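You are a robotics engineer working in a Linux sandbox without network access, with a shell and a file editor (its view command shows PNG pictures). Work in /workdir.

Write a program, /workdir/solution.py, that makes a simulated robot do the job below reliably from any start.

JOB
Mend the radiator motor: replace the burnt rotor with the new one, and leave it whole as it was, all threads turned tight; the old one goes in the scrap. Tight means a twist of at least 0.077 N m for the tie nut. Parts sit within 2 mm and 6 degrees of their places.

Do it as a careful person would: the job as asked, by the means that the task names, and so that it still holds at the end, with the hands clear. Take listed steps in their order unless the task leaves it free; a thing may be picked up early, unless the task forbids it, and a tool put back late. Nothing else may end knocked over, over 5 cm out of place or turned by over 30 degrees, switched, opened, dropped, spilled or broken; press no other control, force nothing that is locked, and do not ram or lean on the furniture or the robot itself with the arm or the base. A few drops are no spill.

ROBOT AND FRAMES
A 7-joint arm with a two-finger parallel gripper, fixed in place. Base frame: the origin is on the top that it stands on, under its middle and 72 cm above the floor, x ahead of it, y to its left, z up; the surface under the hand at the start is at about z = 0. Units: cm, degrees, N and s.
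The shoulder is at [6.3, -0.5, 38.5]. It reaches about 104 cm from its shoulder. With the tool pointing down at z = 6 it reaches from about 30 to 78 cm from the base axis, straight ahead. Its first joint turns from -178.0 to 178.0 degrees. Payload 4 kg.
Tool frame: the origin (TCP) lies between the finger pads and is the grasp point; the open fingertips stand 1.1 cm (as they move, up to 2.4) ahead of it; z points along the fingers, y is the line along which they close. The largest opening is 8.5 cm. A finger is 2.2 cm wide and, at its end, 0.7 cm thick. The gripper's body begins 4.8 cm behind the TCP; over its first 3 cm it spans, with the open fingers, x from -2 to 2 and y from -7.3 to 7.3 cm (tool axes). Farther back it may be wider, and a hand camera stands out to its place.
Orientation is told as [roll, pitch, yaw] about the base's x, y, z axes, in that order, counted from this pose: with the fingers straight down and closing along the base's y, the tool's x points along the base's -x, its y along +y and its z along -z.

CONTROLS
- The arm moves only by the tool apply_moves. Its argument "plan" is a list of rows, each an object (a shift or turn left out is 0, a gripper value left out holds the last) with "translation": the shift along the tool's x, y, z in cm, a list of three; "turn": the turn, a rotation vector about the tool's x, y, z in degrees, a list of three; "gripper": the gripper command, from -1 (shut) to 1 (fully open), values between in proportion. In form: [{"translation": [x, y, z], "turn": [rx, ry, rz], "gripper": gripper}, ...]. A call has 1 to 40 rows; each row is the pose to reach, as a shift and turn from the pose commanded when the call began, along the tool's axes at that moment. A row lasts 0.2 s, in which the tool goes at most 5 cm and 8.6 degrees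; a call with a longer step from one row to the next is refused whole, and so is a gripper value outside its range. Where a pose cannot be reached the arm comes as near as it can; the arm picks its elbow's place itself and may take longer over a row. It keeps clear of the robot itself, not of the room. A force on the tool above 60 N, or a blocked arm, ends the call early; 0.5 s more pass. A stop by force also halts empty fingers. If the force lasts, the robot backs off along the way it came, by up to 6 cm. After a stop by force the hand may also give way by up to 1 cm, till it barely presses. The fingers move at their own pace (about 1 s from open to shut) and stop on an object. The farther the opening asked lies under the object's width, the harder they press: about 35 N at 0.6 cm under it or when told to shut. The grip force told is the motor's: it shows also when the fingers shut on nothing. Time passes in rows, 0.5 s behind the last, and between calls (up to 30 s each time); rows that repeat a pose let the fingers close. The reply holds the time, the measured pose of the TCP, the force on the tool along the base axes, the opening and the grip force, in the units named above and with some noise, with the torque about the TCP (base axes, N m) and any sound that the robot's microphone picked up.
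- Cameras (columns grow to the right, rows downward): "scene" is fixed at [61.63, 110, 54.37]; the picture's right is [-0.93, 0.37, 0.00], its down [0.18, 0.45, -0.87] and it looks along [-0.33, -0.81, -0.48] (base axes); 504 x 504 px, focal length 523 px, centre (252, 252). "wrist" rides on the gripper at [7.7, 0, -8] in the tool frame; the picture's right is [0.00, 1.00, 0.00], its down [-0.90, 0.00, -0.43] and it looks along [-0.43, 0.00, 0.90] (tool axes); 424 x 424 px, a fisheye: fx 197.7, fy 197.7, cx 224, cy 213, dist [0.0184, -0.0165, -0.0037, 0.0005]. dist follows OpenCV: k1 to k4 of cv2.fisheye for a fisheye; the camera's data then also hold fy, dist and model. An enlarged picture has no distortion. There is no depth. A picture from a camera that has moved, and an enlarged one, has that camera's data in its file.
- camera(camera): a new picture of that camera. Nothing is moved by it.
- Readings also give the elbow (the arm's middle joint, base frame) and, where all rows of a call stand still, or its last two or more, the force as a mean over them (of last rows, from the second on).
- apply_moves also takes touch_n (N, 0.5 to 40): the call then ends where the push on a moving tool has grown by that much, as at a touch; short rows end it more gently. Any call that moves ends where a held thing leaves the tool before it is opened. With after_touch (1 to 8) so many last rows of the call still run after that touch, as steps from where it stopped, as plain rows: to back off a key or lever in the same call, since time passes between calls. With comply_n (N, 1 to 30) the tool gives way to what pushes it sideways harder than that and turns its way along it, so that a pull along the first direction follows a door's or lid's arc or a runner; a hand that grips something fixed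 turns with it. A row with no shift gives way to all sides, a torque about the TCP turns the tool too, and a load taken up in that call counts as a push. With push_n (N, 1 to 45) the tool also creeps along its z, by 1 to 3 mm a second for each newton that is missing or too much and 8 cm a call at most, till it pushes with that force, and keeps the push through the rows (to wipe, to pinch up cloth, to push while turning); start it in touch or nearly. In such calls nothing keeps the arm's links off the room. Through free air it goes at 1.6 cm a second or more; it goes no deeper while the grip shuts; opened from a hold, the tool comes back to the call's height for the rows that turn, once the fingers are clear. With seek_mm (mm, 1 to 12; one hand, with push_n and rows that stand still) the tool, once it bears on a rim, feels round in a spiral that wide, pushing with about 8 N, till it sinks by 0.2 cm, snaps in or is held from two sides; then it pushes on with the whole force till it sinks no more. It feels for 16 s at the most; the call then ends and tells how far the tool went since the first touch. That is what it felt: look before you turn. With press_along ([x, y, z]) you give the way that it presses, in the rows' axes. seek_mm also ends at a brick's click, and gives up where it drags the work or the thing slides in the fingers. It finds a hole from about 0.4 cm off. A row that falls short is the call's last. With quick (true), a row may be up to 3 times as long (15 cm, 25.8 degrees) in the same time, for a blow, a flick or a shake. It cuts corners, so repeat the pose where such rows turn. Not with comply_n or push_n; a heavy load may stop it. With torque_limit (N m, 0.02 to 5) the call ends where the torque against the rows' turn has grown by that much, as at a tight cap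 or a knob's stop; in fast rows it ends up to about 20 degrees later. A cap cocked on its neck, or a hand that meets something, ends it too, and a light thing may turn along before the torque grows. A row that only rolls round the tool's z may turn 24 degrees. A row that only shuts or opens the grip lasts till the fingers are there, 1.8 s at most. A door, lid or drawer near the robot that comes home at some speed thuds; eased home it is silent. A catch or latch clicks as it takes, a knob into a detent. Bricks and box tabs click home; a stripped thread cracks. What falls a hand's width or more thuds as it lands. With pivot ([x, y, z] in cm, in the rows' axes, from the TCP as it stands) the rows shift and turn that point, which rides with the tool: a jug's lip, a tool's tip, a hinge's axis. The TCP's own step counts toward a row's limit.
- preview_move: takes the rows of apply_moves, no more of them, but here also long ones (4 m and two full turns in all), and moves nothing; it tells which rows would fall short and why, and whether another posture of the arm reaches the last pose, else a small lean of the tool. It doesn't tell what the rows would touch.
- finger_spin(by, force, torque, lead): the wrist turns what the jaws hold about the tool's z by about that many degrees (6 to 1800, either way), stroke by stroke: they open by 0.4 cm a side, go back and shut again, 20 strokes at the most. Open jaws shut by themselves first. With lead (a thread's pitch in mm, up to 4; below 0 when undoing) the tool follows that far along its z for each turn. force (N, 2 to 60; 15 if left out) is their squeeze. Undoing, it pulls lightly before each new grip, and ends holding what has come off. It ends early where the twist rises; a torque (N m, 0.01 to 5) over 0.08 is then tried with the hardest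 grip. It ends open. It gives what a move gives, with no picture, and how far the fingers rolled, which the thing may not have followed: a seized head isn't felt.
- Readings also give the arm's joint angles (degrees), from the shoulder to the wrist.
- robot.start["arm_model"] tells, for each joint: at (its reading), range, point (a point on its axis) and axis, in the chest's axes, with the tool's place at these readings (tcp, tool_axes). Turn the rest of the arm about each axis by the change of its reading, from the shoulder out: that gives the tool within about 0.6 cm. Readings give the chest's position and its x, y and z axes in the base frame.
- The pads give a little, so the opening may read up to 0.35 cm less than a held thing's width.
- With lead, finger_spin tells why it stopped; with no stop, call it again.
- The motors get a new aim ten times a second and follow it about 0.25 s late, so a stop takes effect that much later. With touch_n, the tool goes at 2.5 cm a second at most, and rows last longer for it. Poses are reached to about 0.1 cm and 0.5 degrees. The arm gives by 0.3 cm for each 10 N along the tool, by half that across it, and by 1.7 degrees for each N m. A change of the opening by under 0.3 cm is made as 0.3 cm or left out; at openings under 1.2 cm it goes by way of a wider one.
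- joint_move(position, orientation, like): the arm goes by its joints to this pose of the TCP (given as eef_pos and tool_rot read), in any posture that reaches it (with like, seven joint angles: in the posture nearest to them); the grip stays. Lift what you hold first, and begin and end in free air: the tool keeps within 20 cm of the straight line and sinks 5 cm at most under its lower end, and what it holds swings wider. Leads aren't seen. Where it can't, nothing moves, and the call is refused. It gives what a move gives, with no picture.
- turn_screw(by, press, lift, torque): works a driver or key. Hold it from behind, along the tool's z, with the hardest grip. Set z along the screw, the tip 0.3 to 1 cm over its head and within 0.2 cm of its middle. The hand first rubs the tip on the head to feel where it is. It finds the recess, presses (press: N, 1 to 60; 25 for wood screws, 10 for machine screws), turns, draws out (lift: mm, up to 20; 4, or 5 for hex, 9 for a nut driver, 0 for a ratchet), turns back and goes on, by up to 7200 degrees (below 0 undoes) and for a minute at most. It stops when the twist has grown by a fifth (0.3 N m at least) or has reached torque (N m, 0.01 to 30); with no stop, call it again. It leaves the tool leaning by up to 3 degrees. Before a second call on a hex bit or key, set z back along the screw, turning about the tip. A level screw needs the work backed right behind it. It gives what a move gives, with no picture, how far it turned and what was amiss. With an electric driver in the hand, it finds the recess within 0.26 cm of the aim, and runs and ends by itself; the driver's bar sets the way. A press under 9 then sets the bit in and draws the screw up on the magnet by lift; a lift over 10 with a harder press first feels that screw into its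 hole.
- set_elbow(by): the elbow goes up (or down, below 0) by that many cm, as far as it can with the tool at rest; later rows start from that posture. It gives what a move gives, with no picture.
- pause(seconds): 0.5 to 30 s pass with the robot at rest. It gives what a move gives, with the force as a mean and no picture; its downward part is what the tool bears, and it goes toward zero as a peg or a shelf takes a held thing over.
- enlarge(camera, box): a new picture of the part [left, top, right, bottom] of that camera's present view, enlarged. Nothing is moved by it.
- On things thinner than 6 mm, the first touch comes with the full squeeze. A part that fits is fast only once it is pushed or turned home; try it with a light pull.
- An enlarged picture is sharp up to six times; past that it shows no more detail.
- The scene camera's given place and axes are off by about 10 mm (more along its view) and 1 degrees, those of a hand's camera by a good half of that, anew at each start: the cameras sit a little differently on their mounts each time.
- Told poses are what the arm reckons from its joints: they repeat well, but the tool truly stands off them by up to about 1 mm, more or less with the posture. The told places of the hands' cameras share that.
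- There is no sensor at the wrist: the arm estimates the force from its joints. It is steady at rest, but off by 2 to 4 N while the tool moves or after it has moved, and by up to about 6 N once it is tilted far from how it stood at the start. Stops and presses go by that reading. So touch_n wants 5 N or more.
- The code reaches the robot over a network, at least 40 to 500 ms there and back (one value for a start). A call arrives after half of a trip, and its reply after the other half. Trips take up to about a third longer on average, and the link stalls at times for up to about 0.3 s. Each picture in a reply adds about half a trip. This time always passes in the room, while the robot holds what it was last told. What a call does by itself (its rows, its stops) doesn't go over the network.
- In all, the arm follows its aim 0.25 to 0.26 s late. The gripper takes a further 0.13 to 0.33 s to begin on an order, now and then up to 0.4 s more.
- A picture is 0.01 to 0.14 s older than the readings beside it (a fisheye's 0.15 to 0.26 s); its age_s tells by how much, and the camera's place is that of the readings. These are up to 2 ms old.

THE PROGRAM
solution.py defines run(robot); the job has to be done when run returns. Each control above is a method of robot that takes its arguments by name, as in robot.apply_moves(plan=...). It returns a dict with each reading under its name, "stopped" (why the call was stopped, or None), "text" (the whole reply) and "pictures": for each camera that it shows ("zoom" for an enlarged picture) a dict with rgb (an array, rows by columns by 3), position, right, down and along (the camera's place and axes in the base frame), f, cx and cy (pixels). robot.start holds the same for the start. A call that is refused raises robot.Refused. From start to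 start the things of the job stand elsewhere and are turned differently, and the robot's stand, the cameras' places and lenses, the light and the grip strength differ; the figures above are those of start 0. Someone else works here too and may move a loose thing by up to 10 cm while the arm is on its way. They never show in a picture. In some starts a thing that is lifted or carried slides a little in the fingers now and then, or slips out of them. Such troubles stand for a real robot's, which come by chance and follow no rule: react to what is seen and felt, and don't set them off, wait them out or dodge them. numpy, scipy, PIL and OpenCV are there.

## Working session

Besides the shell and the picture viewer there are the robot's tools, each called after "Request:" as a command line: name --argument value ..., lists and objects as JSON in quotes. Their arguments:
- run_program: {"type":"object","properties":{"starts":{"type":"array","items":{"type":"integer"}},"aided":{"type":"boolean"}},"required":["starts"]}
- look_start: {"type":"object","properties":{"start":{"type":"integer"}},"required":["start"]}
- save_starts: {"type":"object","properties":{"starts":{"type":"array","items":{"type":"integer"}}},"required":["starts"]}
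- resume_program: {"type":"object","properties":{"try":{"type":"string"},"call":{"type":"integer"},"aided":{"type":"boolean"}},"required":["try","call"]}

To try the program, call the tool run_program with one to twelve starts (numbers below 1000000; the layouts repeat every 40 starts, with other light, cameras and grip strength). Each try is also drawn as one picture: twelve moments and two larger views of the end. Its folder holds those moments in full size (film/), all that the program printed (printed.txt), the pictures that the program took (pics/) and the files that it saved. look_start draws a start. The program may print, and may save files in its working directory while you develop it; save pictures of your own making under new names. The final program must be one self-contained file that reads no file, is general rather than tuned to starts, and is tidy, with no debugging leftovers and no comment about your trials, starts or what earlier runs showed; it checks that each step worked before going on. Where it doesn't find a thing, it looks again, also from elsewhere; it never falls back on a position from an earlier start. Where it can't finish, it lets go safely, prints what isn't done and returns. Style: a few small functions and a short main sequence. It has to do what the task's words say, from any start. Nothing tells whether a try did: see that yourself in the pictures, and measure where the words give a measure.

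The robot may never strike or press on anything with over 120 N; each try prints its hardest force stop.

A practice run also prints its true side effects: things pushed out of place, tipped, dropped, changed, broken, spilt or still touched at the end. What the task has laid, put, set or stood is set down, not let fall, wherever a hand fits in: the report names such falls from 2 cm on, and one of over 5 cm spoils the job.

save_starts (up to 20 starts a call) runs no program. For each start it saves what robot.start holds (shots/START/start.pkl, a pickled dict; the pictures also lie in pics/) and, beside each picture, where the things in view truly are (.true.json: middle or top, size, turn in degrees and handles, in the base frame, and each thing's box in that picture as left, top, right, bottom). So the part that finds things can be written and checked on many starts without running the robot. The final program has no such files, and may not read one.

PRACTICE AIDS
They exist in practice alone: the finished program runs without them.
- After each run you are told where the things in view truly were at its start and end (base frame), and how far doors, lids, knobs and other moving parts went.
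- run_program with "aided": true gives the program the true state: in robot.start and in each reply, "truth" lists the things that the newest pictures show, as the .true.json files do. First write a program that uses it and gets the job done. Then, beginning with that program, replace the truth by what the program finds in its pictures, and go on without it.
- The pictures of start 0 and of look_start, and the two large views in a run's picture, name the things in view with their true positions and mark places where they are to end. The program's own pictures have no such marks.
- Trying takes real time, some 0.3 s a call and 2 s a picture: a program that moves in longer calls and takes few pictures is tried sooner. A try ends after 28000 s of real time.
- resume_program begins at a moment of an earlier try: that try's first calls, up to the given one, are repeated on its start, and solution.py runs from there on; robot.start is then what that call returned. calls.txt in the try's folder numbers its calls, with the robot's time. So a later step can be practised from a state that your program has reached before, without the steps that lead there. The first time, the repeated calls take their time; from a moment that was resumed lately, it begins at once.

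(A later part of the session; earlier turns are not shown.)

```bash
cd /workdir && ls && wc -l src/*.py && cat build.sh && cat src/a_head.py src/b_parts.py
```

```text
build.sh
dat.py
dev.py
devdrop.py
devexp.py
e1.py
e10.py
e2.py
e3.py
e4.py
e5.py
e6.py
e7.py
e8.py
e9.py
ed.py
lay.py
lg.sh
lib0.py
lost.pkl
m0.npy
mont.py
mounts13.pkl
pics
pr.sh
rec.py
rect.py
runs
shots
solution.py
src
src_016
src_old
start0
t1.py
t10.py
t11.py
t12.py
t13.py
t14.py
t15.py
t16.py
t17.py
t18.py
t2.py
t3.py
t4.py
t5.py
t6.py
t7.py
t8.py
t9.py
v
vis.py
  129 src/a_head.py
   75 src/b_parts.py
  158 src/c_view.py
  187 src/d_hand.py
  115 src/e_bench.py
  203 src/f_find.py
  222 src/g_job.py
 1089 total
# usage: build.sh [dev] [extra python line]
cat src/[a-z]_*.py > solution.py
if [ "$1" = dev ]; then cat dev.py >> solution.py; echo "$2" >> solution.py; fi
python -c "import solution" && rm -f log.txt; wc -l solution.py
"""Replaces the burnt rotor of the radiator motor.

Everything is found by fitting outlines to the edges in the hand camera's pictures. A part's frame
stands at the middle of its foot, z up. The motor's frame stands on the bench, x along its studs.
The hand's frame is the tool's turned over, so that its z points up too. Units: cm and degrees.
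"""
from dataclasses import dataclass
from functools import cached_property
from itertools import chain, product

import cv2
import numpy as np
from scipy import ndimage
from scipy.optimize import least_squares
from scipy.spatial.transform import Rotation

UP = np.array([0.0, 0.0, 1.0])


class Trouble(Exception):
    """A step did not go as it should."""


# ---------------------------------------------------------------- geometry

def wrap(angle, period=360.0):
    return (angle + period / 2) % period - period / 2


def heading(yaw):
    return np.array([np.cos(np.radians(yaw)), np.sin(np.radians(yaw)), 0.0])


def bearing(vector):
    return float(np.degrees(np.arctan2(vector[1], vector[0])))


def turned(vector):
    """The rotation matrix of a rotation vector."""
    return Rotation.from_rotvec(vector, degrees=True).as_matrix()


def apart(a, b):
    """The level distance between points."""
    return np.linalg.norm((np.asarray(a) - b)[..., :2], axis=-1)


class Pose:
    """A place and three axes: the columns of a matrix, or just a yaw."""

    def __init__(self, place, axes=0.0):
        self.place = np.array(place, float)
        self.axes = turned(UP * axes) if np.isscalar(axes) else np.array(axes, float)

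    def __matmul__(self, other):
        if isinstance(other, Pose):
            return Pose(self @ other.place, self.axes @ other.axes)
        return np.asarray(other, float) @ self.axes.T + self.place

    def inverse(self):
        return Pose(-self.place @ self.axes, self.axes.T)

    def shifted(self, by):
        return Pose(self.place + by, self.axes)

    def at_height(self, z):
        return self.shifted(UP * (z - self.z))

    def nudged(self, step):
        """Shifted by step[:3] and turned by step[3:], in its own axes."""
        return self @ Pose(step[:3], turned(step[3:]))

    @property
    def z(self):
        return float(self.place[2])

    @property
    def yaw(self):
        return bearing(self.axes[:, 0])

    @property
    def tilt(self):
        return float(np.degrees(np.arccos(np.clip(self.axes[2, 2], -1, 1))))


def spin(yaw):
    return Pose([0, 0, 0], yaw)


def lean(angle):
    """A turn about y; above 0 it tips the z axis toward x."""
    return Pose([0, 0, 0], turned([0, angle, 0]))


# An outline holds the edges of a thing, a row for each point on them: the point, the way that the
# edge runs there, and the side from which it shows.

def circle(radius, z, x=0.0, count=40, outward=0.0, upward=1.0):
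    a = np.linspace(0, 2 * np.pi, count, endpoint=False)
    c, s, zero = np.cos(a), np.sin(a), np.zeros(count)
    return np.column_stack([x + radius * c, radius * s, zero + z, -s, c, zero, outward * c, outward * s, zero + upward])


def polygon(corners, z, per_side):
    corners, rows = np.array(corners, float), []
    for a, b in zip(corners, np.roll(corners, -1, axis=0)):
        along = (b - a) / np.linalg.norm(b - a)
        rows += [[*(a + (b - a) * t), z, *along, 0, *UP] for t in np.linspace(0.12, 0.88, per_side)]
    return np.array(rows)


def lozenge(radius, ear, reach, z):
    """The rim of a disc with two round ears at x = +-reach, joined by straight flanks."""
    bend = np.arccos((radius - ear) / reach)
    normal = np.r_[np.linspace(0.15, 0.9, 4) * bend, np.full(12, bend),
                   bend + np.linspace(0.1, 0.9, 6) * (np.pi / 2 - bend)]
    c, s = np.cos(normal), np.sin(normal)
    flank = np.r_[np.zeros(4), np.linspace(0.05, 0.95, 12) * reach * np.sin(bend), np.zeros(6)]
    on_ear = np.arange(len(normal)) < 16
    r = np.where(on_ear, ear, radius)
    x, y = on_ear * reach + r * c - flank * s, r * s + flank * c
    quarter = np.column_stack([x, y, 0 * c + z, -s, c, 0 * c, np.tile(UP, (len(c), 1))])
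    return np.vstack([quarter * np.tile([i, j, 1], 3) for i in (1, -1) for j in (1, -1)])


def size_of(outline):
    return float(np.linalg.norm(outline[:, :2], axis=1).max())


# ---------------------------------------------------------------- the things of the job

STUD_X, STUD_TOP = 5.7, 13.3
STUDS = (STUD_X, -STUD_X)
BASE_PLATE = (9.0, 6.5, 0.8)    # half its length, half its width, its height
TRAY_FLOOR, TRAY_RIM = 0.4, 4.0


def ears(z):
    """The rim and the two holes that the cover and the brush plate share."""
    return np.vstack([lozenge(4.6, 0.92, STUD_X, z)] + [circle(0.38, z, x, 12) for x in STUDS])


HEXAGON = polygon([heading(30 + 60 * k)[:2] * 0.693 for k in range(6)], 1.0, 8)
RIBS = [[*heading(30 + 60 * k)[:2] * 0.693, z, *UP, *heading(60 * (k + side))]
        for k in range(6) for side in (0, 1) for z in (0.3, 0.5, 0.7, 0.9)]
NUT_TOP = np.vstack([HEXAGON, circle(0.33, 1.0)])
NUT = np.vstack([NUT_TOP, np.column_stack([HEXAGON[:, :6], np.cross(HEXAGON[:, 3:6], UP)])[::2], RIBS,
                 circle(0.33, 0.0, upward=-1), circle(0.71, 0.0, upward=-1), circle(0.73, 0.02, outward=1, upward=0)])
COVER = ears(2.7)
SPACER = np.vstack([circle(0.895, 0.98), circle(0.62, 1.0), circle(0.895, 0.02, outward=1, upward=-0.05),
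                    circle(0.55, 0.07, outward=-1, upward=-0.5)])
BRUSHES = [polygon([(spin(yaw) @ [x, y, 0])[:2] for x, y in ((1.5, -0.55), (2.72, -0.55), (2.72, 0.55), (1.5, 0.55))],
                   1.6, 3) for yaw in (45, 135, 225, 315)]
PLATE = np.vstack([ears(0.3)] + BRUSHES)
SHAFT = np.vstack([circle(0.36, 11.0), circle(0.5, 10.86)])
ROTOR = np.vstack([SHAFT[::2], circle(1.35, 9.2), circle(3.8, 6.3)])
TRAY = polygon([(8.5, 7), (-8.5, 7), (-8.5, -7), (8.5, -7)], TRAY_RIM, 20)

# Tints are log(red / green) and log(blue / green), counted from the bench's own.
BLUE, RED, BRASS, GREY, BROWN, COPPER = (-0.15, 0.36), (1.1, 0.07), (0.31, -0.33), (0.22, 0.07), (0.68, -0.26), (0.82, -0.6)


@dataclass(eq=False)
class Part:
    name: str
    outline: np.ndarray
    tint: tuple
    period: float           # the turn after which it looks the same; 0 if it is round
    height: float
    seat: tuple             # where its foot comes to rest, in the motor's frame
    entry: float            # the height of its foot at which it first meets the motor
    grip: float             # the height of the TCP over its foot
    width: float            # between the fingers
    tilts: tuple = (0,)     # the ways in which it is sought on the bench
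    pose: Pose = None       # where it was last seen
    held: Pose = None       # where it is in the hand's frame, while the hand has it

    @property
    def radius(self):
        return size_of(self.outline)

    @property
    def middle(self):
        return UP * self.height / 2

    @property
    def small(self):
        return self.radius < 1.0


def motor_parts():
    nuts = [Part(f"{which} tie nut", NUT, BRASS, 60, 1.0, (x, 0, 12.95), STUD_TOP, 2.68, 1.2, (0, 90, -90, 180))
            for which, x in zip(("first", "second"), STUDS)]
    cover = Part("end cover", COVER, GREY, 180, 4.2, (0, 0, 9.6), STUD_TOP, 5.3, 3.0)
    spacer = Part("spacer", SPACER, GREY, 0, 1.0, (0, 0, 10.8), 12.6, 2.68, 1.8, (0, 90, -90))
    plate = Part("brush plate", PLATE, BROWN, 180, 1.6, (0, 0, 9.3), STUD_TOP, 2.65, 5.4)
    rotors = [Part(f"{which} rotor", ROTOR, tint, 0, 11.0, (0, 0, 1.6), 5.2, 10.2, 2.7)
              for which, tint in (("burnt", GREY), ("new", COPPER))]
    return [*nuts, cover, spacer, plate, *rotors]


TIGHT_NUT = 12.3    # the height of a nut's foot when it is turned right down
```

```bash
cd /workdir && cat src/c_view.py src/d_hand.py
```

```text
# ---------------------------------------------------------------- pictures

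class View:
    """A picture with its camera. `mount` corrects the told place, in the camera's own axes."""

    def __init__(self, picture, mount=np.zeros(6)):
        self.picture = picture
        self.rgb = picture["rgb"].astype(np.float32)
        told = Pose(picture["position"], np.column_stack([picture[k] for k in ("right", "down", "along")]))
        self.camera = told.nudged(mount)
        self.focal = np.array([picture["f"], picture.get("fy", picture["f"])])
        self.centre = np.array([picture["cx"], picture["cy"]])
        self.usable = np.ones(self.rgb.shape[:2], np.uint8)

    def pixels(self, points):
        local = self.camera.inverse() @ points
        side, depth = local[..., :2], local[..., 2:]
        if self.picture.get("model") != "fisheye":
            return side / np.maximum(depth, 0.1) * self.focal + self.centre
        radius = np.linalg.norm(side, axis=-1, keepdims=True) + 1e-9
        angle = np.arctan2(radius, depth)
        bent = angle * (1 + sum(k * angle ** (2 * i + 2) for i, k in enumerate(self.picture["dist"])))
        return np.where(angle < 1.12, side / radius * bent, 1e3) * self.focal + self.centre

    def pixel_size(self, point):
        return float(np.linalg.norm(point - self.camera.place) / self.focal[0])

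    def hide(self, corners):
        """Leaves out what lies behind the body with these corners."""
        cv2.fillConvexPoly(self.usable, cv2.convexHull(np.clip(self.pixels(corners), -9999, 9999).astype(np.int32)), 0)

    def sample(self, image, pixels, how=cv2.INTER_LINEAR):
        pixels = np.clip(pixels - 0.5, -9, 9999).astype(np.float32)
        return cv2.remap(image, pixels[..., 0], pixels[..., 1], how)

    def shows(self, pixels):
        return self.sample(self.usable, pixels, cv2.INTER_NEAREST) > 0

    def facing(self, outline, pose):
        """The rows of an outline that are turned toward the camera."""
        return outline[(((pose.inverse() @ self.camera.place) - outline[:, :3]) * outline[:, 6:]).sum(1) > 0]

    def shadow(self, outline, pose, plane):
        """An outline as cast from the camera on a level plane: its points, and normals that cancel an edge's angle."""
        outline, eye = self.facing(outline, pose), self.camera.place - plane.place
        rays = pose @ np.array([outline[:, :3], outline[:, :3] + 0.02 * outline[:, 3:6]]) - self.camera.place
        points, ahead = (eye - rays * eye[2] / rays[..., 2:])[..., :2]
        return points, -np.exp(-2j * np.angle((ahead - points) @ [1, 1j])).astype(np.complex64)

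    def flatten(self, plane, cells, cell):
        """The xy plane of a pose as seen square on, and where it shows; the first index runs along x."""
        pixels = self.pixels(plane @ grid(cells, cell))
        blur = np.clip(0.4 * cell / self.pixel_size(plane.place), 0.3, 6)
        return self.sample(cv2.GaussianBlur(self.rgb, (0, 0), float(blur)), pixels), self.shows(pixels)

    @cached_property
    def bench_colour(self):
        everywhere = chroma(cv2.blur(self.rgb, (5, 5))).reshape(-1, 2)
        greenish = everywhere[(everywhere[:, 0] < -0.02) & (everywhere[:, 1] < -0.02)]
        return np.median(greenish, axis=0) if len(greenish) else np.nan

    def tints_at(self, points):
        return chroma(self.sample(cv2.blur(self.rgb, (3, 3)), self.pixels(points)[None]))[0] - self.bench_colour

    def tints(self, plane, cells, cell):
        """The tints on the xy plane of a pose; not a number where it doesn't show."""
        image, shown = self.flatten(plane, cells, cell)
        return np.where(shown[..., None], chroma(cv2.GaussianBlur(image, (0, 0), 0.7)) - self.bench_colour, np.nan)


def grid(cells, cell):
    steps = np.arange(-cells, cells + 1) * cell
    return np.stack(np.meshgrid(steps, steps, [0.0], indexing="ij"), -1)[:, :, 0]


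def chroma(image):
    logs = np.log(image + 6)
    return logs[..., [0, 2]] - logs[..., [1]]


def tinted(tints, tint, margin):
    return np.linalg.norm(tints - tint, axis=-1) < margin


def peaks(scores, width, least):
    """The indices of the local maxima above `least`, the highest first."""
    found = np.argwhere((scores == ndimage.maximum_filter(scores, width)) & (scores > least))
    return sorted(map(tuple, found), key=lambda index: -scores[index])


def edge_field(image, shown):
    """Edges as complex numbers: a strength from 0 to 1, and twice the angle of the normal."""
    smooth = cv2.GaussianBlur(np.sqrt(image + 4), (0, 0), 0.8)
    along_x, along_y = np.gradient(smooth, axis=(0, 1))
    field = ((along_x + 1j * along_y) ** 2).sum(-1)
    field = field / (np.abs(field) + 0.06) * ndimage.binary_erosion(shown, iterations=2)
    return ndimage.gaussian_filter(field, 0.6).astype(np.complex64)


def match(view, outline, near, doubt, turn):
    """Slides the outline level, up to `doubt` and `turn` from the pose `near`: (best pose, score up to 1)."""
    middle = Pose(near @ view.facing(outline, near)[:, :3].mean(0))
    cell = 2 * view.pixel_size(middle.place)
    turns = np.linspace(-turn, turn, 1 + 2 * int(np.ceil(np.radians(turn) * size_of(outline) / cell / 1.5)))
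    poses = [middle @ spin(yaw) @ middle.inverse() @ near for yaw in turns]
    shadows = [view.shadow(outline, pose, middle) for pose in poses]
    span, rim = int(doubt / cell), int(max(np.abs(points).max() for points, _ in shadows) / cell) + 2
    field, best = edge_field(*view.flatten(middle, span + rim, cell)), (near, -1.0)
    for pose, (points, normals) in zip(poses, shadows):
        score = sum((field[i:i + 2 * span + 1, j:j + 2 * span + 1] * normal).real
                    for (i, j), normal in zip(np.rint(points / cell).astype(int) + rim, normals)) / len(points)
        i, j = np.unravel_index(score.argmax(), score.shape)
        if score[i, j] > best[1]:
            best = (pose.shifted([(i - span) * cell, (j - span) * cell, 0]), float(score[i, j]))
    return best


def edge_points(view, outline, pose, reach):
    """Seeks the real edge across each outline point: (model points, edge pixels, normals, weights)."""
    pixels = view.pixels(pose @ outline[:, :3])
    tangents = view.pixels(pose @ (outline[:, :3] + 0.02 * outline[:, 3:6])) - pixels
    tangents /= np.linalg.norm(tangents, axis=1, keepdims=True) + 1e-9
    normals = tangents[:, ::-1] * [1, -1]
    steps = np.arange(-reach - 2, reach + 2.01, 0.5)
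    lines = pixels[:, None] + steps[None, :, None] * normals[:, None]
    profile = np.mean([view.sample(view.rgb, lines + k * tangents[:, None]) for k in range(-2, 3)], axis=0)
    slope = np.linalg.norm(ndimage.gaussian_filter1d(profile, 1.5, axis=1, order=1), axis=2) * 2
    crest = (slope[:, 1:-1] >= slope[:, :-2]) & (slope[:, 1:-1] > slope[:, 2:])
    merit = crest * np.minimum(slope[:, 1:-1], 25) * np.exp(-0.5 * (steps[1:-1] / (0.6 * reach)) ** 2)
    rows, k = np.arange(len(pixels)), merit.argmax(1) + 1
    left, top, right = slope[rows, k - 1], slope[rows, k], slope[rows, k + 1]
    offset = steps[k] + 0.25 * (left - right) / np.minimum(left - 2 * top + right, -1e-6)
    good = (merit.max(1) > 1.0) & (top > 2.5) & view.shows(lines).all(1)
    return outline[good, :3], (pixels + offset[:, None] * normals)[good], normals[good], np.minimum(top / 8, 1)[good]


def refine(view, outline, pose, slack):
    """Fits the outline to the edges: (pose, share of the outline that lies on an edge).

    `slack` tells how far the pose may stray in height, in tilt and in yaw; 0 holds it fixed.
    """
    outline, step = view.facing(outline, pose), np.zeros(6)
    middle = Pose(pose @ outline[:, :3].mean(0))

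    def moved(free):
        return middle.nudged(free * [1, 1, slack[0], slack[1], slack[1], slack[2]]) @ middle.inverse() @ pose

    def misfit(free, points, pixels, normals, weights):
        gaps = ((view.pixels(moved(free) @ points) - pixels) * normals).sum(1)
        return np.r_[gaps * weights, free]

    for reach in (6, 4, 2.5, 2.5):
        found = edge_points(view, outline, moved(step), reach)
        fit = least_squares(misfit, step, bounds=(-3, 3), args=found, loss="cauchy", f_scale=reach / 4)
        step = fit.x
    return moved(step), float((np.abs(fit.fun[:-6]) < 1.0).sum() / len(outline))


# ---------------------------------------------------------------- the hand

TURNED_OVER = np.diag([-1.0, 1.0, -1.0])
SHOULDER = np.array([6.0, 0.0, 38.5])
UPPER_ARM, FOREARM, WRIST = 42.08, 31.43, 30.96
JOINT_RANGES = np.array([(-172, 172), (-120, 120), (-170, 170), (12, 141), (-170, 170), (-113, 113), (-170, 170)])
FULLY_OPEN = 8.5
CLEAR = 17.5        # the height at which fingertips and carried things cross the bench in a move by the joints
OVER_STUDS = 14.4   # and in a straight move


def posture(pose):
    """The joint angles that give a pose of the hand, with the elbow on top."""
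    def corner(a, b, across):
        return np.degrees(np.arccos(np.clip((a * a + b * b - across * across) / (2 * a * b), -1, 1)))

    wrist = pose @ (UP * WRIST) - SHOULDER
    span = np.linalg.norm(wrist)
    elbow = 180 - corner(UPPER_ARM, FOREARM, span)
    shoulder = np.degrees(np.arccos(wrist[2] / span)) - corner(UPPER_ARM, span, FOREARM)
    forearm = (spin(bearing(wrist)) @ lean(shoulder + elbow)).axes
    a, b, c = Rotation.from_matrix(forearm.T @ pose.axes @ TURNED_OVER).as_euler("ZYZ", degrees=True)
    if abs(a) > 90:
        a, b, c = wrap(a + 180), -b, c + 180
    return np.array([bearing(wrist), shoulder, 0, elbow, -a, b, wrap(180 - c)])


def strain(pose):
    """For each joint, 0 in the middle of its range and 1 at its end."""
    return np.abs(posture(pose) - JOINT_RANGES.mean(1)) / np.diff(JOINT_RANGES)[:, 0] * 2


def finger_boxes(opening):
    """The spans along x, y and z of the boxes that hold the two fingers."""
    half = opening / 2
    tip = 3.3 - np.sqrt(5.715 ** 2 - (half - 0.62) ** 2)
    boxes = [(1.15, 0.0, 0.75, 0.0, 4.0), (1.2, 0.3, 1.6, 1.8, 6.0), (2.0, 0.0, 3.2, 4.5, 7.0)]
    return [[(-x, x), (side * (half + inner), side * (half + outer)), (tip + low, tip + high)]
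            for x, inner, outer, low, high in boxes for side in (1, -1)]


def hand_points(opening):
    """Points that fill the fingers, the camera and the wrist."""
    boxes = finger_boxes(opening) + [[(-11, -4), (-3, 3), (5.5, 11)]]
    points = [point for box in boxes for point in product(*(np.linspace(a, b, 2 + int(abs(b - a) / 2.5)) for a, b in box))]
    return np.vstack([points] + [circle(4.5, z, count=12)[:, :3] for z in np.arange(7.8, 35, 2.5)])


class Hand:
    """The robot's hand: `pose` is where it is measured, `aim` where it was told to be."""

    def __init__(self, robot):
        self.robot, self.part, self.mount, self.bench_colour = robot, None, np.zeros(6), None
        self.note(robot.start)
        self.aim = self.first_pose = self.pose

    def note(self, reply):
        """Takes in the readings of a reply, and tells why the call was stopped."""
        self.pose = Pose(reply["eef_pos"], Rotation.from_euler("xyz", reply["tool_rot"], degrees=True).as_matrix())
        self.opening = reply["grip_width"]
        if reply["stopped"]:
            self.aim = self.pose
        if self.part and self.opening < self.part.width - 0.45:
            part = self.release()
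            part.pose = Pose(part.pose.place, part.pose.yaw).at_height(0)
            raise Trouble(f"the {part.name} has left the fingers")
        return reply["stopped"] or ""

    def release(self):
        part, self.part = self.part, None
        part.pose, part.held = self.pose @ part.held, None
        return part

    def plan(self, goals, step):
        """The rows that lead straight from goal to goal, with a short stay at each."""
        poses = []
        for start, goal in zip([self.aim, *goals], goals):
            way = start.inverse() @ goal
            turn = Rotation.from_matrix(way.axes).as_rotvec(degrees=True)
            count = int(np.clip(np.ceil(max(np.linalg.norm(way.place) / step, np.linalg.norm(turn) / 8)), 1, 36))
            poses += [start.nudged(np.r_[way.place, turn] * min(k / count, 1)) for k in range(1, count + 2)]
        return [{"translation": (TURNED_OVER @ way.place).tolist(),
                 "turn": (TURNED_OVER @ Rotation.from_matrix(way.axes).as_rotvec(degrees=True)).tolist()}
                for way in (self.aim.inverse() @ pose for pose in poses)]

    def move(self, *goals, step=4.0, touch=None):
        """Goes straight from goal to goal. With `touch`, tells whether it met something on the way."""
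        start, goal, plan = self.aim, goals[-1], self.plan(goals, step)
        stopped = self.note(self.robot.apply_moves(plan=plan, **({"touch_n": touch} if touch else {})))
        if "as was asked" in stopped:
            line = goal.place - start.place
            self.aim = goal.shifted(line * ((self.pose.place - goal.place) @ line) / (line @ line + 1e-9))
            return True
        if stopped or np.linalg.norm(self.pose.place - goal.place) > 1.0:
            self.aim = self.pose
            raise Trouble(f"the arm did not reach its goal ({stopped or 'it fell short'})")
        self.aim = goal
        return False

    def approach(self, goal):
        """Goes gently to a goal where it should meet nothing."""
        if self.move(goal, step=0.5, touch=12):
            raise Trouble("the hand met something on its way")

    def rise(self):
        """Goes straight up till the fingers and their load are clear of everything, and stops leaning."""
        lowest = CLEAR + (self.part.grip if self.part else 2.4)
        if self.aim.z < lowest - 0.3:
            self.move(self.aim.at_height(lowest))
        if self.aim.tilt > 35:
            self.move(Pose(self.aim.place, self.aim.yaw))
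        return lowest

    def fly(self, goal):
        """Goes up, across by the joints, and down to the goal."""
        above = (goal if goal.tilt < 35 else Pose(goal.place, goal.yaw)).at_height(max(goal.z, self.rise()))
        if strain(above).max() > 1:
            raise Trouble("a place is out of the arm's reach")
        if self.note(self.robot.joint_move(
                position=above.place.tolist(), like=posture(above).tolist(),
                orientation=Rotation.from_matrix(above.axes).as_euler("xyz", degrees=True).tolist())):
            raise Trouble("the arm was stopped on its way")
        self.aim = above
        self.move(goal.at_height(above.z))
        if goal.z < above.z:
            self.approach(goal)

    def carry(self, goals):
        """Takes the held part just over the studs to the first of the goals that the arm reaches, and tells which."""
        high = OVER_STUDS + self.part.grip
        for by_joints, goal in product((False, True), goals):
            if by_joints:
                self.fly(Pose(goal.place, goal.yaw).at_height(CLEAR + self.part.grip))
            way = self.aim.at_height(max(high, self.aim.z)), goal.at_height(max(high, goal.z)), goal
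            plan = self.plan(way, 4.0)
            if len(plan) <= 40 and "would fall short" not in self.robot.preview_move(plan=plan):
                self.move(*way)
                return goal
        raise Trouble(f"the arm finds no way with the {self.part.name}")

    def lower(self, z):
        """Goes straight down till the held part bears; tells by how much the hand is still above the height z."""
        for touch in (6, 8, 11):
            if self.aim.z > z + 1.2:
                self.move(self.aim.at_height(z + 0.8), step=0.45, touch=touch)
            self.move(self.aim.at_height(z - 0.3), step=0.15, touch=touch)
            if self.pose.z < z + 0.15:
                break
        return self.pose.z - z

    def feel_for_hole(self):
        self.note(self.robot.apply_moves(plan=[{}] * 2, push_n=8, seek_mm=3))
        self.aim = self.pose

    def grip(self, opening):
        command = float(np.clip(2 * opening / FULLY_OPEN - 1, -1, 1))
        self.note(self.robot.apply_moves(plan=[{"gripper": command}] * 2))

    def twist(self, by, **more):
        """Turns a nut along its thread, and tells why that stopped."""
        stopped = self.note(self.robot.finger_spin(by=by, force=25, lead=float(np.sign(by)), **more))
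        self.aim = self.pose
        return stopped

    def view(self, picture):
        view = View(picture, self.mount)
        for box in finger_boxes(self.opening):
            view.hide(self.pose @ list(product(*box)))
        return view

    def look(self):
        view = self.view(self.robot.camera(camera="wrist")["pictures"]["wrist"])
        self.bench_colour = view.bench_colour
        return view

    def zoom(self, point, radius):
        """An enlarged picture of what lies within `radius` of the point."""
        wide = View(self.robot.start["pictures"]["wrist"], self.mount)
        point = self.first_pose @ (self.pose.inverse() @ point)
        size = wide.rgb.shape[0]
        half = int(np.clip(radius / wide.pixel_size(point), size / 12, size / 3))
        u, v = np.clip(wide.pixels(point), half, size - half).astype(int).tolist()
        view = self.view(self.robot.enlarge(camera="wrist", box=[u - half, v - half, u + half, v + half])["pictures"]["zoom"])
        view.bench_colour = self.bench_colour
        return view
```

```bash
cd /workdir && cat src/e_bench.py src/f_find.py
```

```text
# ---------------------------------------------------------------- the bench

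SURVEY_HEIGHT = 38.0
TALL, MIDDLING, OFF_BENCH = 30.0, 11.5, 6.0     # the heights taken for big and small unknown things, and all round


class Survey:
    """The bench round the motor as a grid: where it is bare, and how high things stand elsewhere."""
    CELLS, CELL = 130, 0.4

    def __init__(self, view, motor):
        self.view, self.motor = view, motor
        self.points = motor @ grid(self.CELLS, self.CELL)
        self.tints = view.tints(motor, self.CELLS, self.CELL)
        self.bare = ndimage.binary_opening(tinted(self.tints, (0, 0), 0.11), iterations=2)
        if self.bare.mean() < 0.02:
            raise Trouble("the bench does not show")
        hull = cv2.convexHull(cv2.findNonZero(self.bare.astype(np.uint8)))
        bench = cv2.fillConvexPoly(np.zeros(self.bare.shape, np.uint8), hull, 1) > 0
        self.heights = np.where(bench, np.where(ndimage.binary_opening(bench & ~self.bare), TALL, 0.0), OFF_BENCH)
        self.heights[ndimage.binary_dilation(tinted(self.tints, RED, 0.45), iterations=2)] = TRAY_RIM + 0.5
        self.heights[self.shadow(motor.place, 7.3, STUD_TOP) | self.shadow(motor.place, 11.8, 0)] = BASE_PLATE[2]
        for x, radius, height in ((0, 4.6, 12.3), (0, 1.0, 13.8), (5.2, 2.8, 4.5), (4.5, 1.8, 12.3), (STUD_X, 0.4, STUD_TOP)):
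            for side in (x, -x):
                self.reserve(motor @ [side, 0, 0], radius, height)
        self.motor_heights = np.where(self.heights > TALL - 1, 0, self.heights) * (apart(self.points, motor.place) < 8.5)

    def shadow(self, place, radius, height):
        """The cells that something of this size hides."""
        eye = self.view.camera.place
        rays = [self.points + (eye - self.points) * z / eye[2] for z in np.linspace(0, height, 6)]
        return (np.min([apart(ray, place) for ray in rays], axis=0) < radius) & ~self.bare

    def know(self, place, radius, height):
        """Tells that what shows at a place is a thing of this size."""
        shadow = self.shadow(place, radius, height)
        self.heights[shadow] = np.maximum(self.motor_heights[shadow], height + 0.3)

    def size_up(self):
        """Takes unknown things that cover little of the bench to be of middling height."""
        labels, _ = ndimage.label(self.heights == TALL)
        self.heights[(np.bincount(labels.ravel())[labels] * self.CELL ** 2 < 220) & (labels > 0)] = MIDDLING

    def reserve(self, place, radius, height):
        taken = apart(self.points, place) < radius
        self.bare[taken] = False
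        self.heights[taken] = np.maximum(self.heights[taken], height)

    def read(self, table, points):
        index = np.rint((self.motor.inverse() @ points)[..., :2] / self.CELL).astype(int)
        index = np.clip(index, -self.CELLS, self.CELLS) + self.CELLS
        return table[index[..., 0], index[..., 1]]

    def crowding(self, points):
        """How deep in all the points lie in things on the bench or in a margin round them."""
        return np.maximum(self.read(ndimage.maximum_filter(self.heights, 5), points) - points[..., 2], 0).sum(-1)

    def by_ease(self, poses, opening, yaw):
        """The poses of the hand that the arm reaches, the roomiest and nearest to this yaw first."""
        points, costs = hand_points(opening), {}
        for pose in poses:
            strains = np.maximum(strain(pose), strain(pose.at_height(max(pose.z, 20) + 6)))
            filled = pose @ points
            blocked = (self.read(self.heights, filled) == TALL) & (filled[:, 2] < 20)
            if strains.max() < 0.97 and blocked.sum() < 8 and filled[:, 2].min() > 0.1:
                costs[pose] = (0.1 * self.crowding(filled) + (strains ** 4).sum() + 0.1 * pose.tilt
                               + 0.006 * abs(wrap(pose.yaw - yaw)))
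        return sorted(costs, key=costs.get)

    def free_spots(self, part, stance, held, start):
        """Poses of the hand that set a part down with room round it, the nearest to the pose `start` first.

        `stance` is the pose of the hand over a spot at the origin, `held` that of the part in the hand.
        """
        spots = self.points[::3, ::3].reshape(-1, 3)
        spots = spots[(apart(spots, self.motor.place) < 40) & (np.abs(apart(spots, SHOULDER) - 49.5) < 16.5)]
        room = ndimage.distance_transform_edt(self.bare) * self.CELL
        hand = stance @ hand_points(part.width + 2)
        footprint = np.vstack([stance @ held @ part.outline[::3, :3], hand[hand[:, 2] < 1.5]])
        worths = {}
        for turn in range(-150, 180, 30):
            facing = spin(start.yaw + turn)
            margin = self.read(room, spots[:, None] + facing @ footprint).min(1)
            crowding = self.crowding(spots[:, None] + facing @ hand[hand[:, 2] < 18])
            worth = np.minimum(margin, 2.5) - 0.12 * apart(spots, start.place) - 0.008 * abs(turn) - 0.2 * crowding
            for index in np.argsort(-np.where(margin > 0.8, worth, -np.inf))[:40]:
                pose = (facing @ stance).shifted(spots[index])
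                if margin[index] > 0.8 and strain(pose).max() < 0.9:
                    worths[pose] = worth[index]
                    break
        if not worths:
            raise Trouble(f"there is no room on the bench for the {part.name}")
        return sorted(worths, key=worths.get, reverse=True)


def blue_places(view):
    """Where a picture shows something blue standing on the bench, as the motor's vice is."""
    plane = Pose(SHOULDER * [1, 1, 0] + UP)
    tints = view.tints(plane, 80, 1.0)
    blue = ndimage.gaussian_filter(tinted(tints, BLUE, 0.2).astype(float), 4)
    green = ndimage.uniform_filter(tinted(tints, (0, 0), 0.12).astype(float), 40)
    points = plane @ grid(80, 1.0)
    scores = blue * green * (np.abs(apart(points, SHOULDER) - 50) < 22)
    return [points[index] for index in peaks(scores, 15, 0.02)]


def blobs(view, centre, reach, part):
    """Patches of the part's tint and size on the level of a point, within `reach` of it: (clearness, place)."""
    cell = 0.3 if part.radius > 2 else 0.12
    cells, width = int(reach / cell), 0.55 * part.radius / cell
    marked = tinted(view.tints(Pose(centre), cells, cell), part.tint, 0.2).astype(float)
    scores = ndimage.gaussian_filter(marked, width) - ndimage.gaussian_filter(marked, 2 * width)
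    return [(scores[index], centre + grid(cells, cell)[index]) for index in peaks(scores, int(4 * width), 0.07)]


# ---------------------------------------------------------------- finding the motor and its parts

FOUND = 0.35    # the least score of an outline that is really there


class Job:
    def __init__(self, robot):
        self.robot, self.hand, self.parts = robot, Hand(robot), motor_parts()
        self.motor = self.survey = None

    def seat(self, part):
        return self.motor @ Pose(part.seat)

    def over_motor(self, x, y, z, turn=0.0):
        """A pose of the hand in the motor's frame; with no turn the fingers close along the studs."""
        return self.motor @ Pose([x, y, z], 90.0 + turn)

    def in_motor(self, part, pose=None):
        pose = pose or part.pose
        return pose is not None and pose.tilt < 20 and apart(pose.place, self.seat(part).place) < 1.0

    def floor(self, place):
        """The height of what a thing at this place stands on, beside the motor."""
        return BASE_PLATE[2] if (np.abs(self.motor.inverse() @ place)[:2] < BASE_PLATE[:2]).all() else 0.0


def motor_guesses(job):
    """Places where the motor may be: from the first pictures, then from a sweep round the robot."""
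    for camera in ("wrist", "scene"):
        yield from blue_places(View(job.robot.start["pictures"][camera]))[:1]
    ahead = bearing(job.hand.first_pose.place - SHOULDER)
    for turn in (0, -40, 40):
        job.hand.fly(Pose(SHOULDER + 42 * heading(ahead + turn), ahead + turn + 180).at_height(45))
        yield from blue_places(job.hand.look())[:2]


def find_motor(job):
    """Finds the motor by its cover, and counts its x axis the way that suits the wrist."""
    hand = job.hand
    for guess in motor_guesses(job):
        yaw = hand.aim.yaw if strain(Pose(guess, hand.aim.yaw))[6] < 0.9 else 180
        hand.fly(Pose(guess, yaw).at_height(SURVEY_HEIGHT))
        near = Pose(guess).at_height(9.6)
        cover, score = match(hand.zoom(near @ (UP * 2.7), 17), COVER, near, 10, 90)
        if score > FOUND:
            choices = [(cover @ spin(turn)).at_height(0) for turn in (0, 180)]
            job.motor = min(choices, key=lambda motor: strain(motor @ Pose(UP * 20, 90))[6])
            return calibrate(job)
    raise Trouble("the motor was not found")


def calibrate(job):
    """Looks at the tie nuts from several sides, to learn how the camera sits and where the motor is."""
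    hand, sights = job.hand, []
    way = -np.sign(posture(job.over_motor(0, 0, 22))[6])

    def misfit(values):
        motor, gaps = job.motor @ Pose([*values[6:8], 0], values[8]), []
        for picture, x, pixel in sights:
            view, top = View(picture, values[:6]), motor @ [x, 0, STUD_TOP]
            gaps += list((view.pixels(top) - pixel) * view.pixel_size(top))
        return np.r_[gaps, 0.02 * values[:6], 0.01 * values[6:]]

    for x, y, z, turn in ((0, 0, 22, 0), (0, 0, 22, 80), (0, 0, 22, 160), (0, 7, 21, 0), (-5, -1, 29, 0), (5, 3, 25, 0)):
        hand.fly(job.over_motor(x, y, z, way * turn))
        for stud in STUDS:
            near = job.motor @ Pose([stud, 0, TIGHT_NUT])
            view = hand.zoom(near @ UP, 3.0)
            pose, score = match(view, NUT_TOP, near, 2.0, 30)
            if score > FOUND:
                sights.append((view.picture, stud, view.pixels(refine(view, NUT_TOP, pose, (1, 0, 10))[0] @ UP)))
        fit = least_squares(misfit, np.r_[hand.mount, 0, 0, 0], loss="soft_l1", f_scale=0.04)
        hand.mount, job.motor = fit.x[:6], job.motor @ Pose([*fit.x[6:8], 0], fit.x[8])
    if np.count_nonzero(np.abs(fit.fun[:-9]) < 0.06) < 19:
        raise Trouble("the views of the tie nuts do not agree")
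    for part in job.parts[:-1]:
        part.pose = job.seat(part).at_height(TIGHT_NUT if part.outline is NUT else part.seat[2])


def take_survey(job, x=0.0, y=0.0):
    """Looks over the bench from above the motor."""
    job.hand.fly(job.over_motor(x, y, SURVEY_HEIGHT))
    survey = job.survey = Survey(job.hand.look(), job.motor)
    for part in sorted(job.parts, key=lambda part: part.height):
        if part.pose and not part.held and not job.in_motor(part):
            survey.know(part.pose @ part.middle, part.radius + 1.0, part.height)
    survey.size_up()


def recognise(job, part, guess, doubt):
    """Looks for the part close to a guess, in each way that it may lie: (its pose, how well it fits, up to 1)."""
    seated = job.in_motor(part, guess)
    outline = SHAFT if seated and part.outline is ROTOR else part.outline
    view = job.hand.zoom(guess @ outline[:, :3].mean(0), size_of(outline) + doubt)
    fits = []
    for tilt in (0,) if seated else part.tilts:
        near = Pose(guess @ part.middle, guess.yaw) @ lean(tilt) @ Pose(-part.middle)
        pose, score = match(view, outline, near, doubt, 90 if tilt % 180 else part.period / 2)
        pose, share = refine(view, outline, pose, (0.3, 4 * (part.period == 180), 10 * bool(part.period or tilt)))
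        fits.append((pose, (score + share) / 2))
    pose, fit = max(fits, key=lambda fit: fit[1])
    inside = pose @ (part.middle + 0.88 * (view.facing(outline, pose)[:, :3] - part.middle))
    right_tint = part.outline is ROTOR or tinted(view.tints_at(inside), part.tint, 0.2).mean() > 0.3
    another = any(other.outline is part.outline and other is not part and other.pose and not other.held
                  and np.linalg.norm(other.pose.place - pose.place) < 1.0 for other in job.parts)
    return pose, fit if right_tint and not another else 0.0


def search(job, part):
    """Poses in which a part that has gone astray may be: from enlarged pictures of the bench, taken from several places."""
    tiles = [job.motor @ [x, y, 0] for x, y in product((-40, -20, 0, 20, 40), (-10, 10, 28))]
    for x, y in ((0, 0), (12, -9), (-12, -9), (0, 10)):
        if strain(job.over_motor(x, y, SURVEY_HEIGHT)).max() > 0.97:
            continue
        take_survey(job, x, y)
        top = job.motor @ (UP * part.seat[2])
        patches = [patch for centre, reach in [(top, 7)] + [(tile, 12) for tile in tiles]
                   for patch in blobs(job.hand.zoom(centre + part.middle, reach), centre + part.middle, reach, part)]
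        guesses = [Pose(place - part.middle, part.pose.yaw if part.pose else 0.0)
                   for _, place in sorted(patches, key=lambda patch: -patch[0])[:12] if apart(place, SHOULDER) < 80]
        fits = [recognise(job, part, guess.at_height(max(guess.z, job.floor(guess.place))), 0.4 + 0.5 * part.radius)
                for guess in guesses]
        yield from (pose for pose, fit in sorted(fits, key=lambda fit: -fit[1]) if fit > 0.4)


def grips(job, part, pose, yaw):
    """The poses of the hand in which it can take a part at this pose, the easiest first."""
    if job.in_motor(part, pose):
        turn = wrap(pose.yaw - job.motor.yaw, part.period) if part.period else 0.0
        return [Pose(pose @ (UP * part.grip), job.motor.yaw + 90 + turn)]
    if part.small:
        poses = small_grips(part, pose)
    else:
        leans = (0, 10, 18) if part.outline is ROTOR else (0,)
        poses = [pose @ Pose(UP * (part.grip - 1.5), 90 + turn) @ lean(angle) @ Pose(UP * (1.5 + 0.02 * angle))
                 for turn in range(0, 360, int(part.period) or 20) for angle in leans]
    if 45 < pose.tilt < 135:
        yaw = bearing(-pose.axes[:, 2])
    return job.survey.by_ease(poses, part.width + 1.6, yaw)


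def small_grips(part, pose):
    """Grips from above, or leaning to get past something. An upset part is taken near the fingers' edge, to be tipped."""
    on_side = 45 < pose.tilt < 135
    floor = (pose @ part.middle)[2] - (part.width if on_side else part.height) / 2
    first = bearing(pose.axes[:, 2]) if on_side else pose.yaw + 90
    for turn, angle in product(range(0, 360, 180 if on_side else int(part.period) or 20), (0, -15, -28)):
        offset = 0.02 * angle if angle else 0.6 * (pose.tilt > 45)
        grip = Pose(pose @ part.middle, first + turn) @ lean(angle) @ Pose([-offset, 0, 2.4])
        yield grip.shifted(UP * (floor + 0.28 - (grip @ [-1.1, 0, -2.4])[2]))


def standoff(part):
    """How far back from its grip the fingertips are clear of a part."""
    return part.height - part.grip + 3.3


def hover(job, part, guess):
    """Goes to where the camera has a close view of a part, and measures it; tells whether it is there."""
    if not job.in_motor(part, guess):
        job.survey.know(guess @ part.middle, part.radius + 1.0, part.height)
    for grip in grips(job, part, guess, job.motor.yaw + 90)[:1]:
        job.hand.rise()
        job.hand.grip(max(part.width + 1.6, min(2 * part.radius, FULLY_OPEN)))
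        job.hand.fly(grip @ Pose([2.5, 0, standoff(part) + 2.7]))
        pose, fit = recognise(job, part, guess, 2.5 if part.outline is ROTOR and guess.z < 1 else 1.2)
        if fit > (0.5 if part.small and pose.tilt > 45 else 0.56):
            part.pose = pose
            return True
    return False


def locate(job, part):
    """Finds the part: where it was last, on its seat if it may have fallen there, or anywhere else."""
    guesses = [part.pose] if part.pose else []
    if part.pose and part.pose.z < 1 and apart(part.pose.place, job.seat(part).place) < 4:
        guesses = [job.seat(part)]
    if not any(hover(job, part, guess) for guess in chain(guesses, search(job, part))):
        raise Trouble(f"the {part.name} was not found")


def measure_in_hand(job, part):
    hand = job.hand
    near = hand.pose @ part.held
    view = hand.zoom(near @ part.outline[:, :3].mean(0), part.radius + 1.0)
    pose = match(view, part.outline, near, 0.9, 4 if part.period else 0)[0]
    for _ in range(2):
        pose, share = refine(view, part.outline, pose, (0.3, 2.5, 5 * bool(part.period)))
    if share > 0.35:
        part.held = hand.pose.inverse() @ pose


def find_tray(job):
    survey = job.survey
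    red = ndimage.gaussian_filter(tinted(survey.tints, RED, 0.45) * 1.0, 12)
    for index in peaks(red, 15, 0.25):
        near = Pose(survey.points[index], job.motor.yaw)
        tray, score = match(job.hand.zoom(near @ (UP * 3), 15), TRAY, near, 4, 90)
        if score > FOUND:
            return tray
    raise Trouble("the scrap tray was not found")
```

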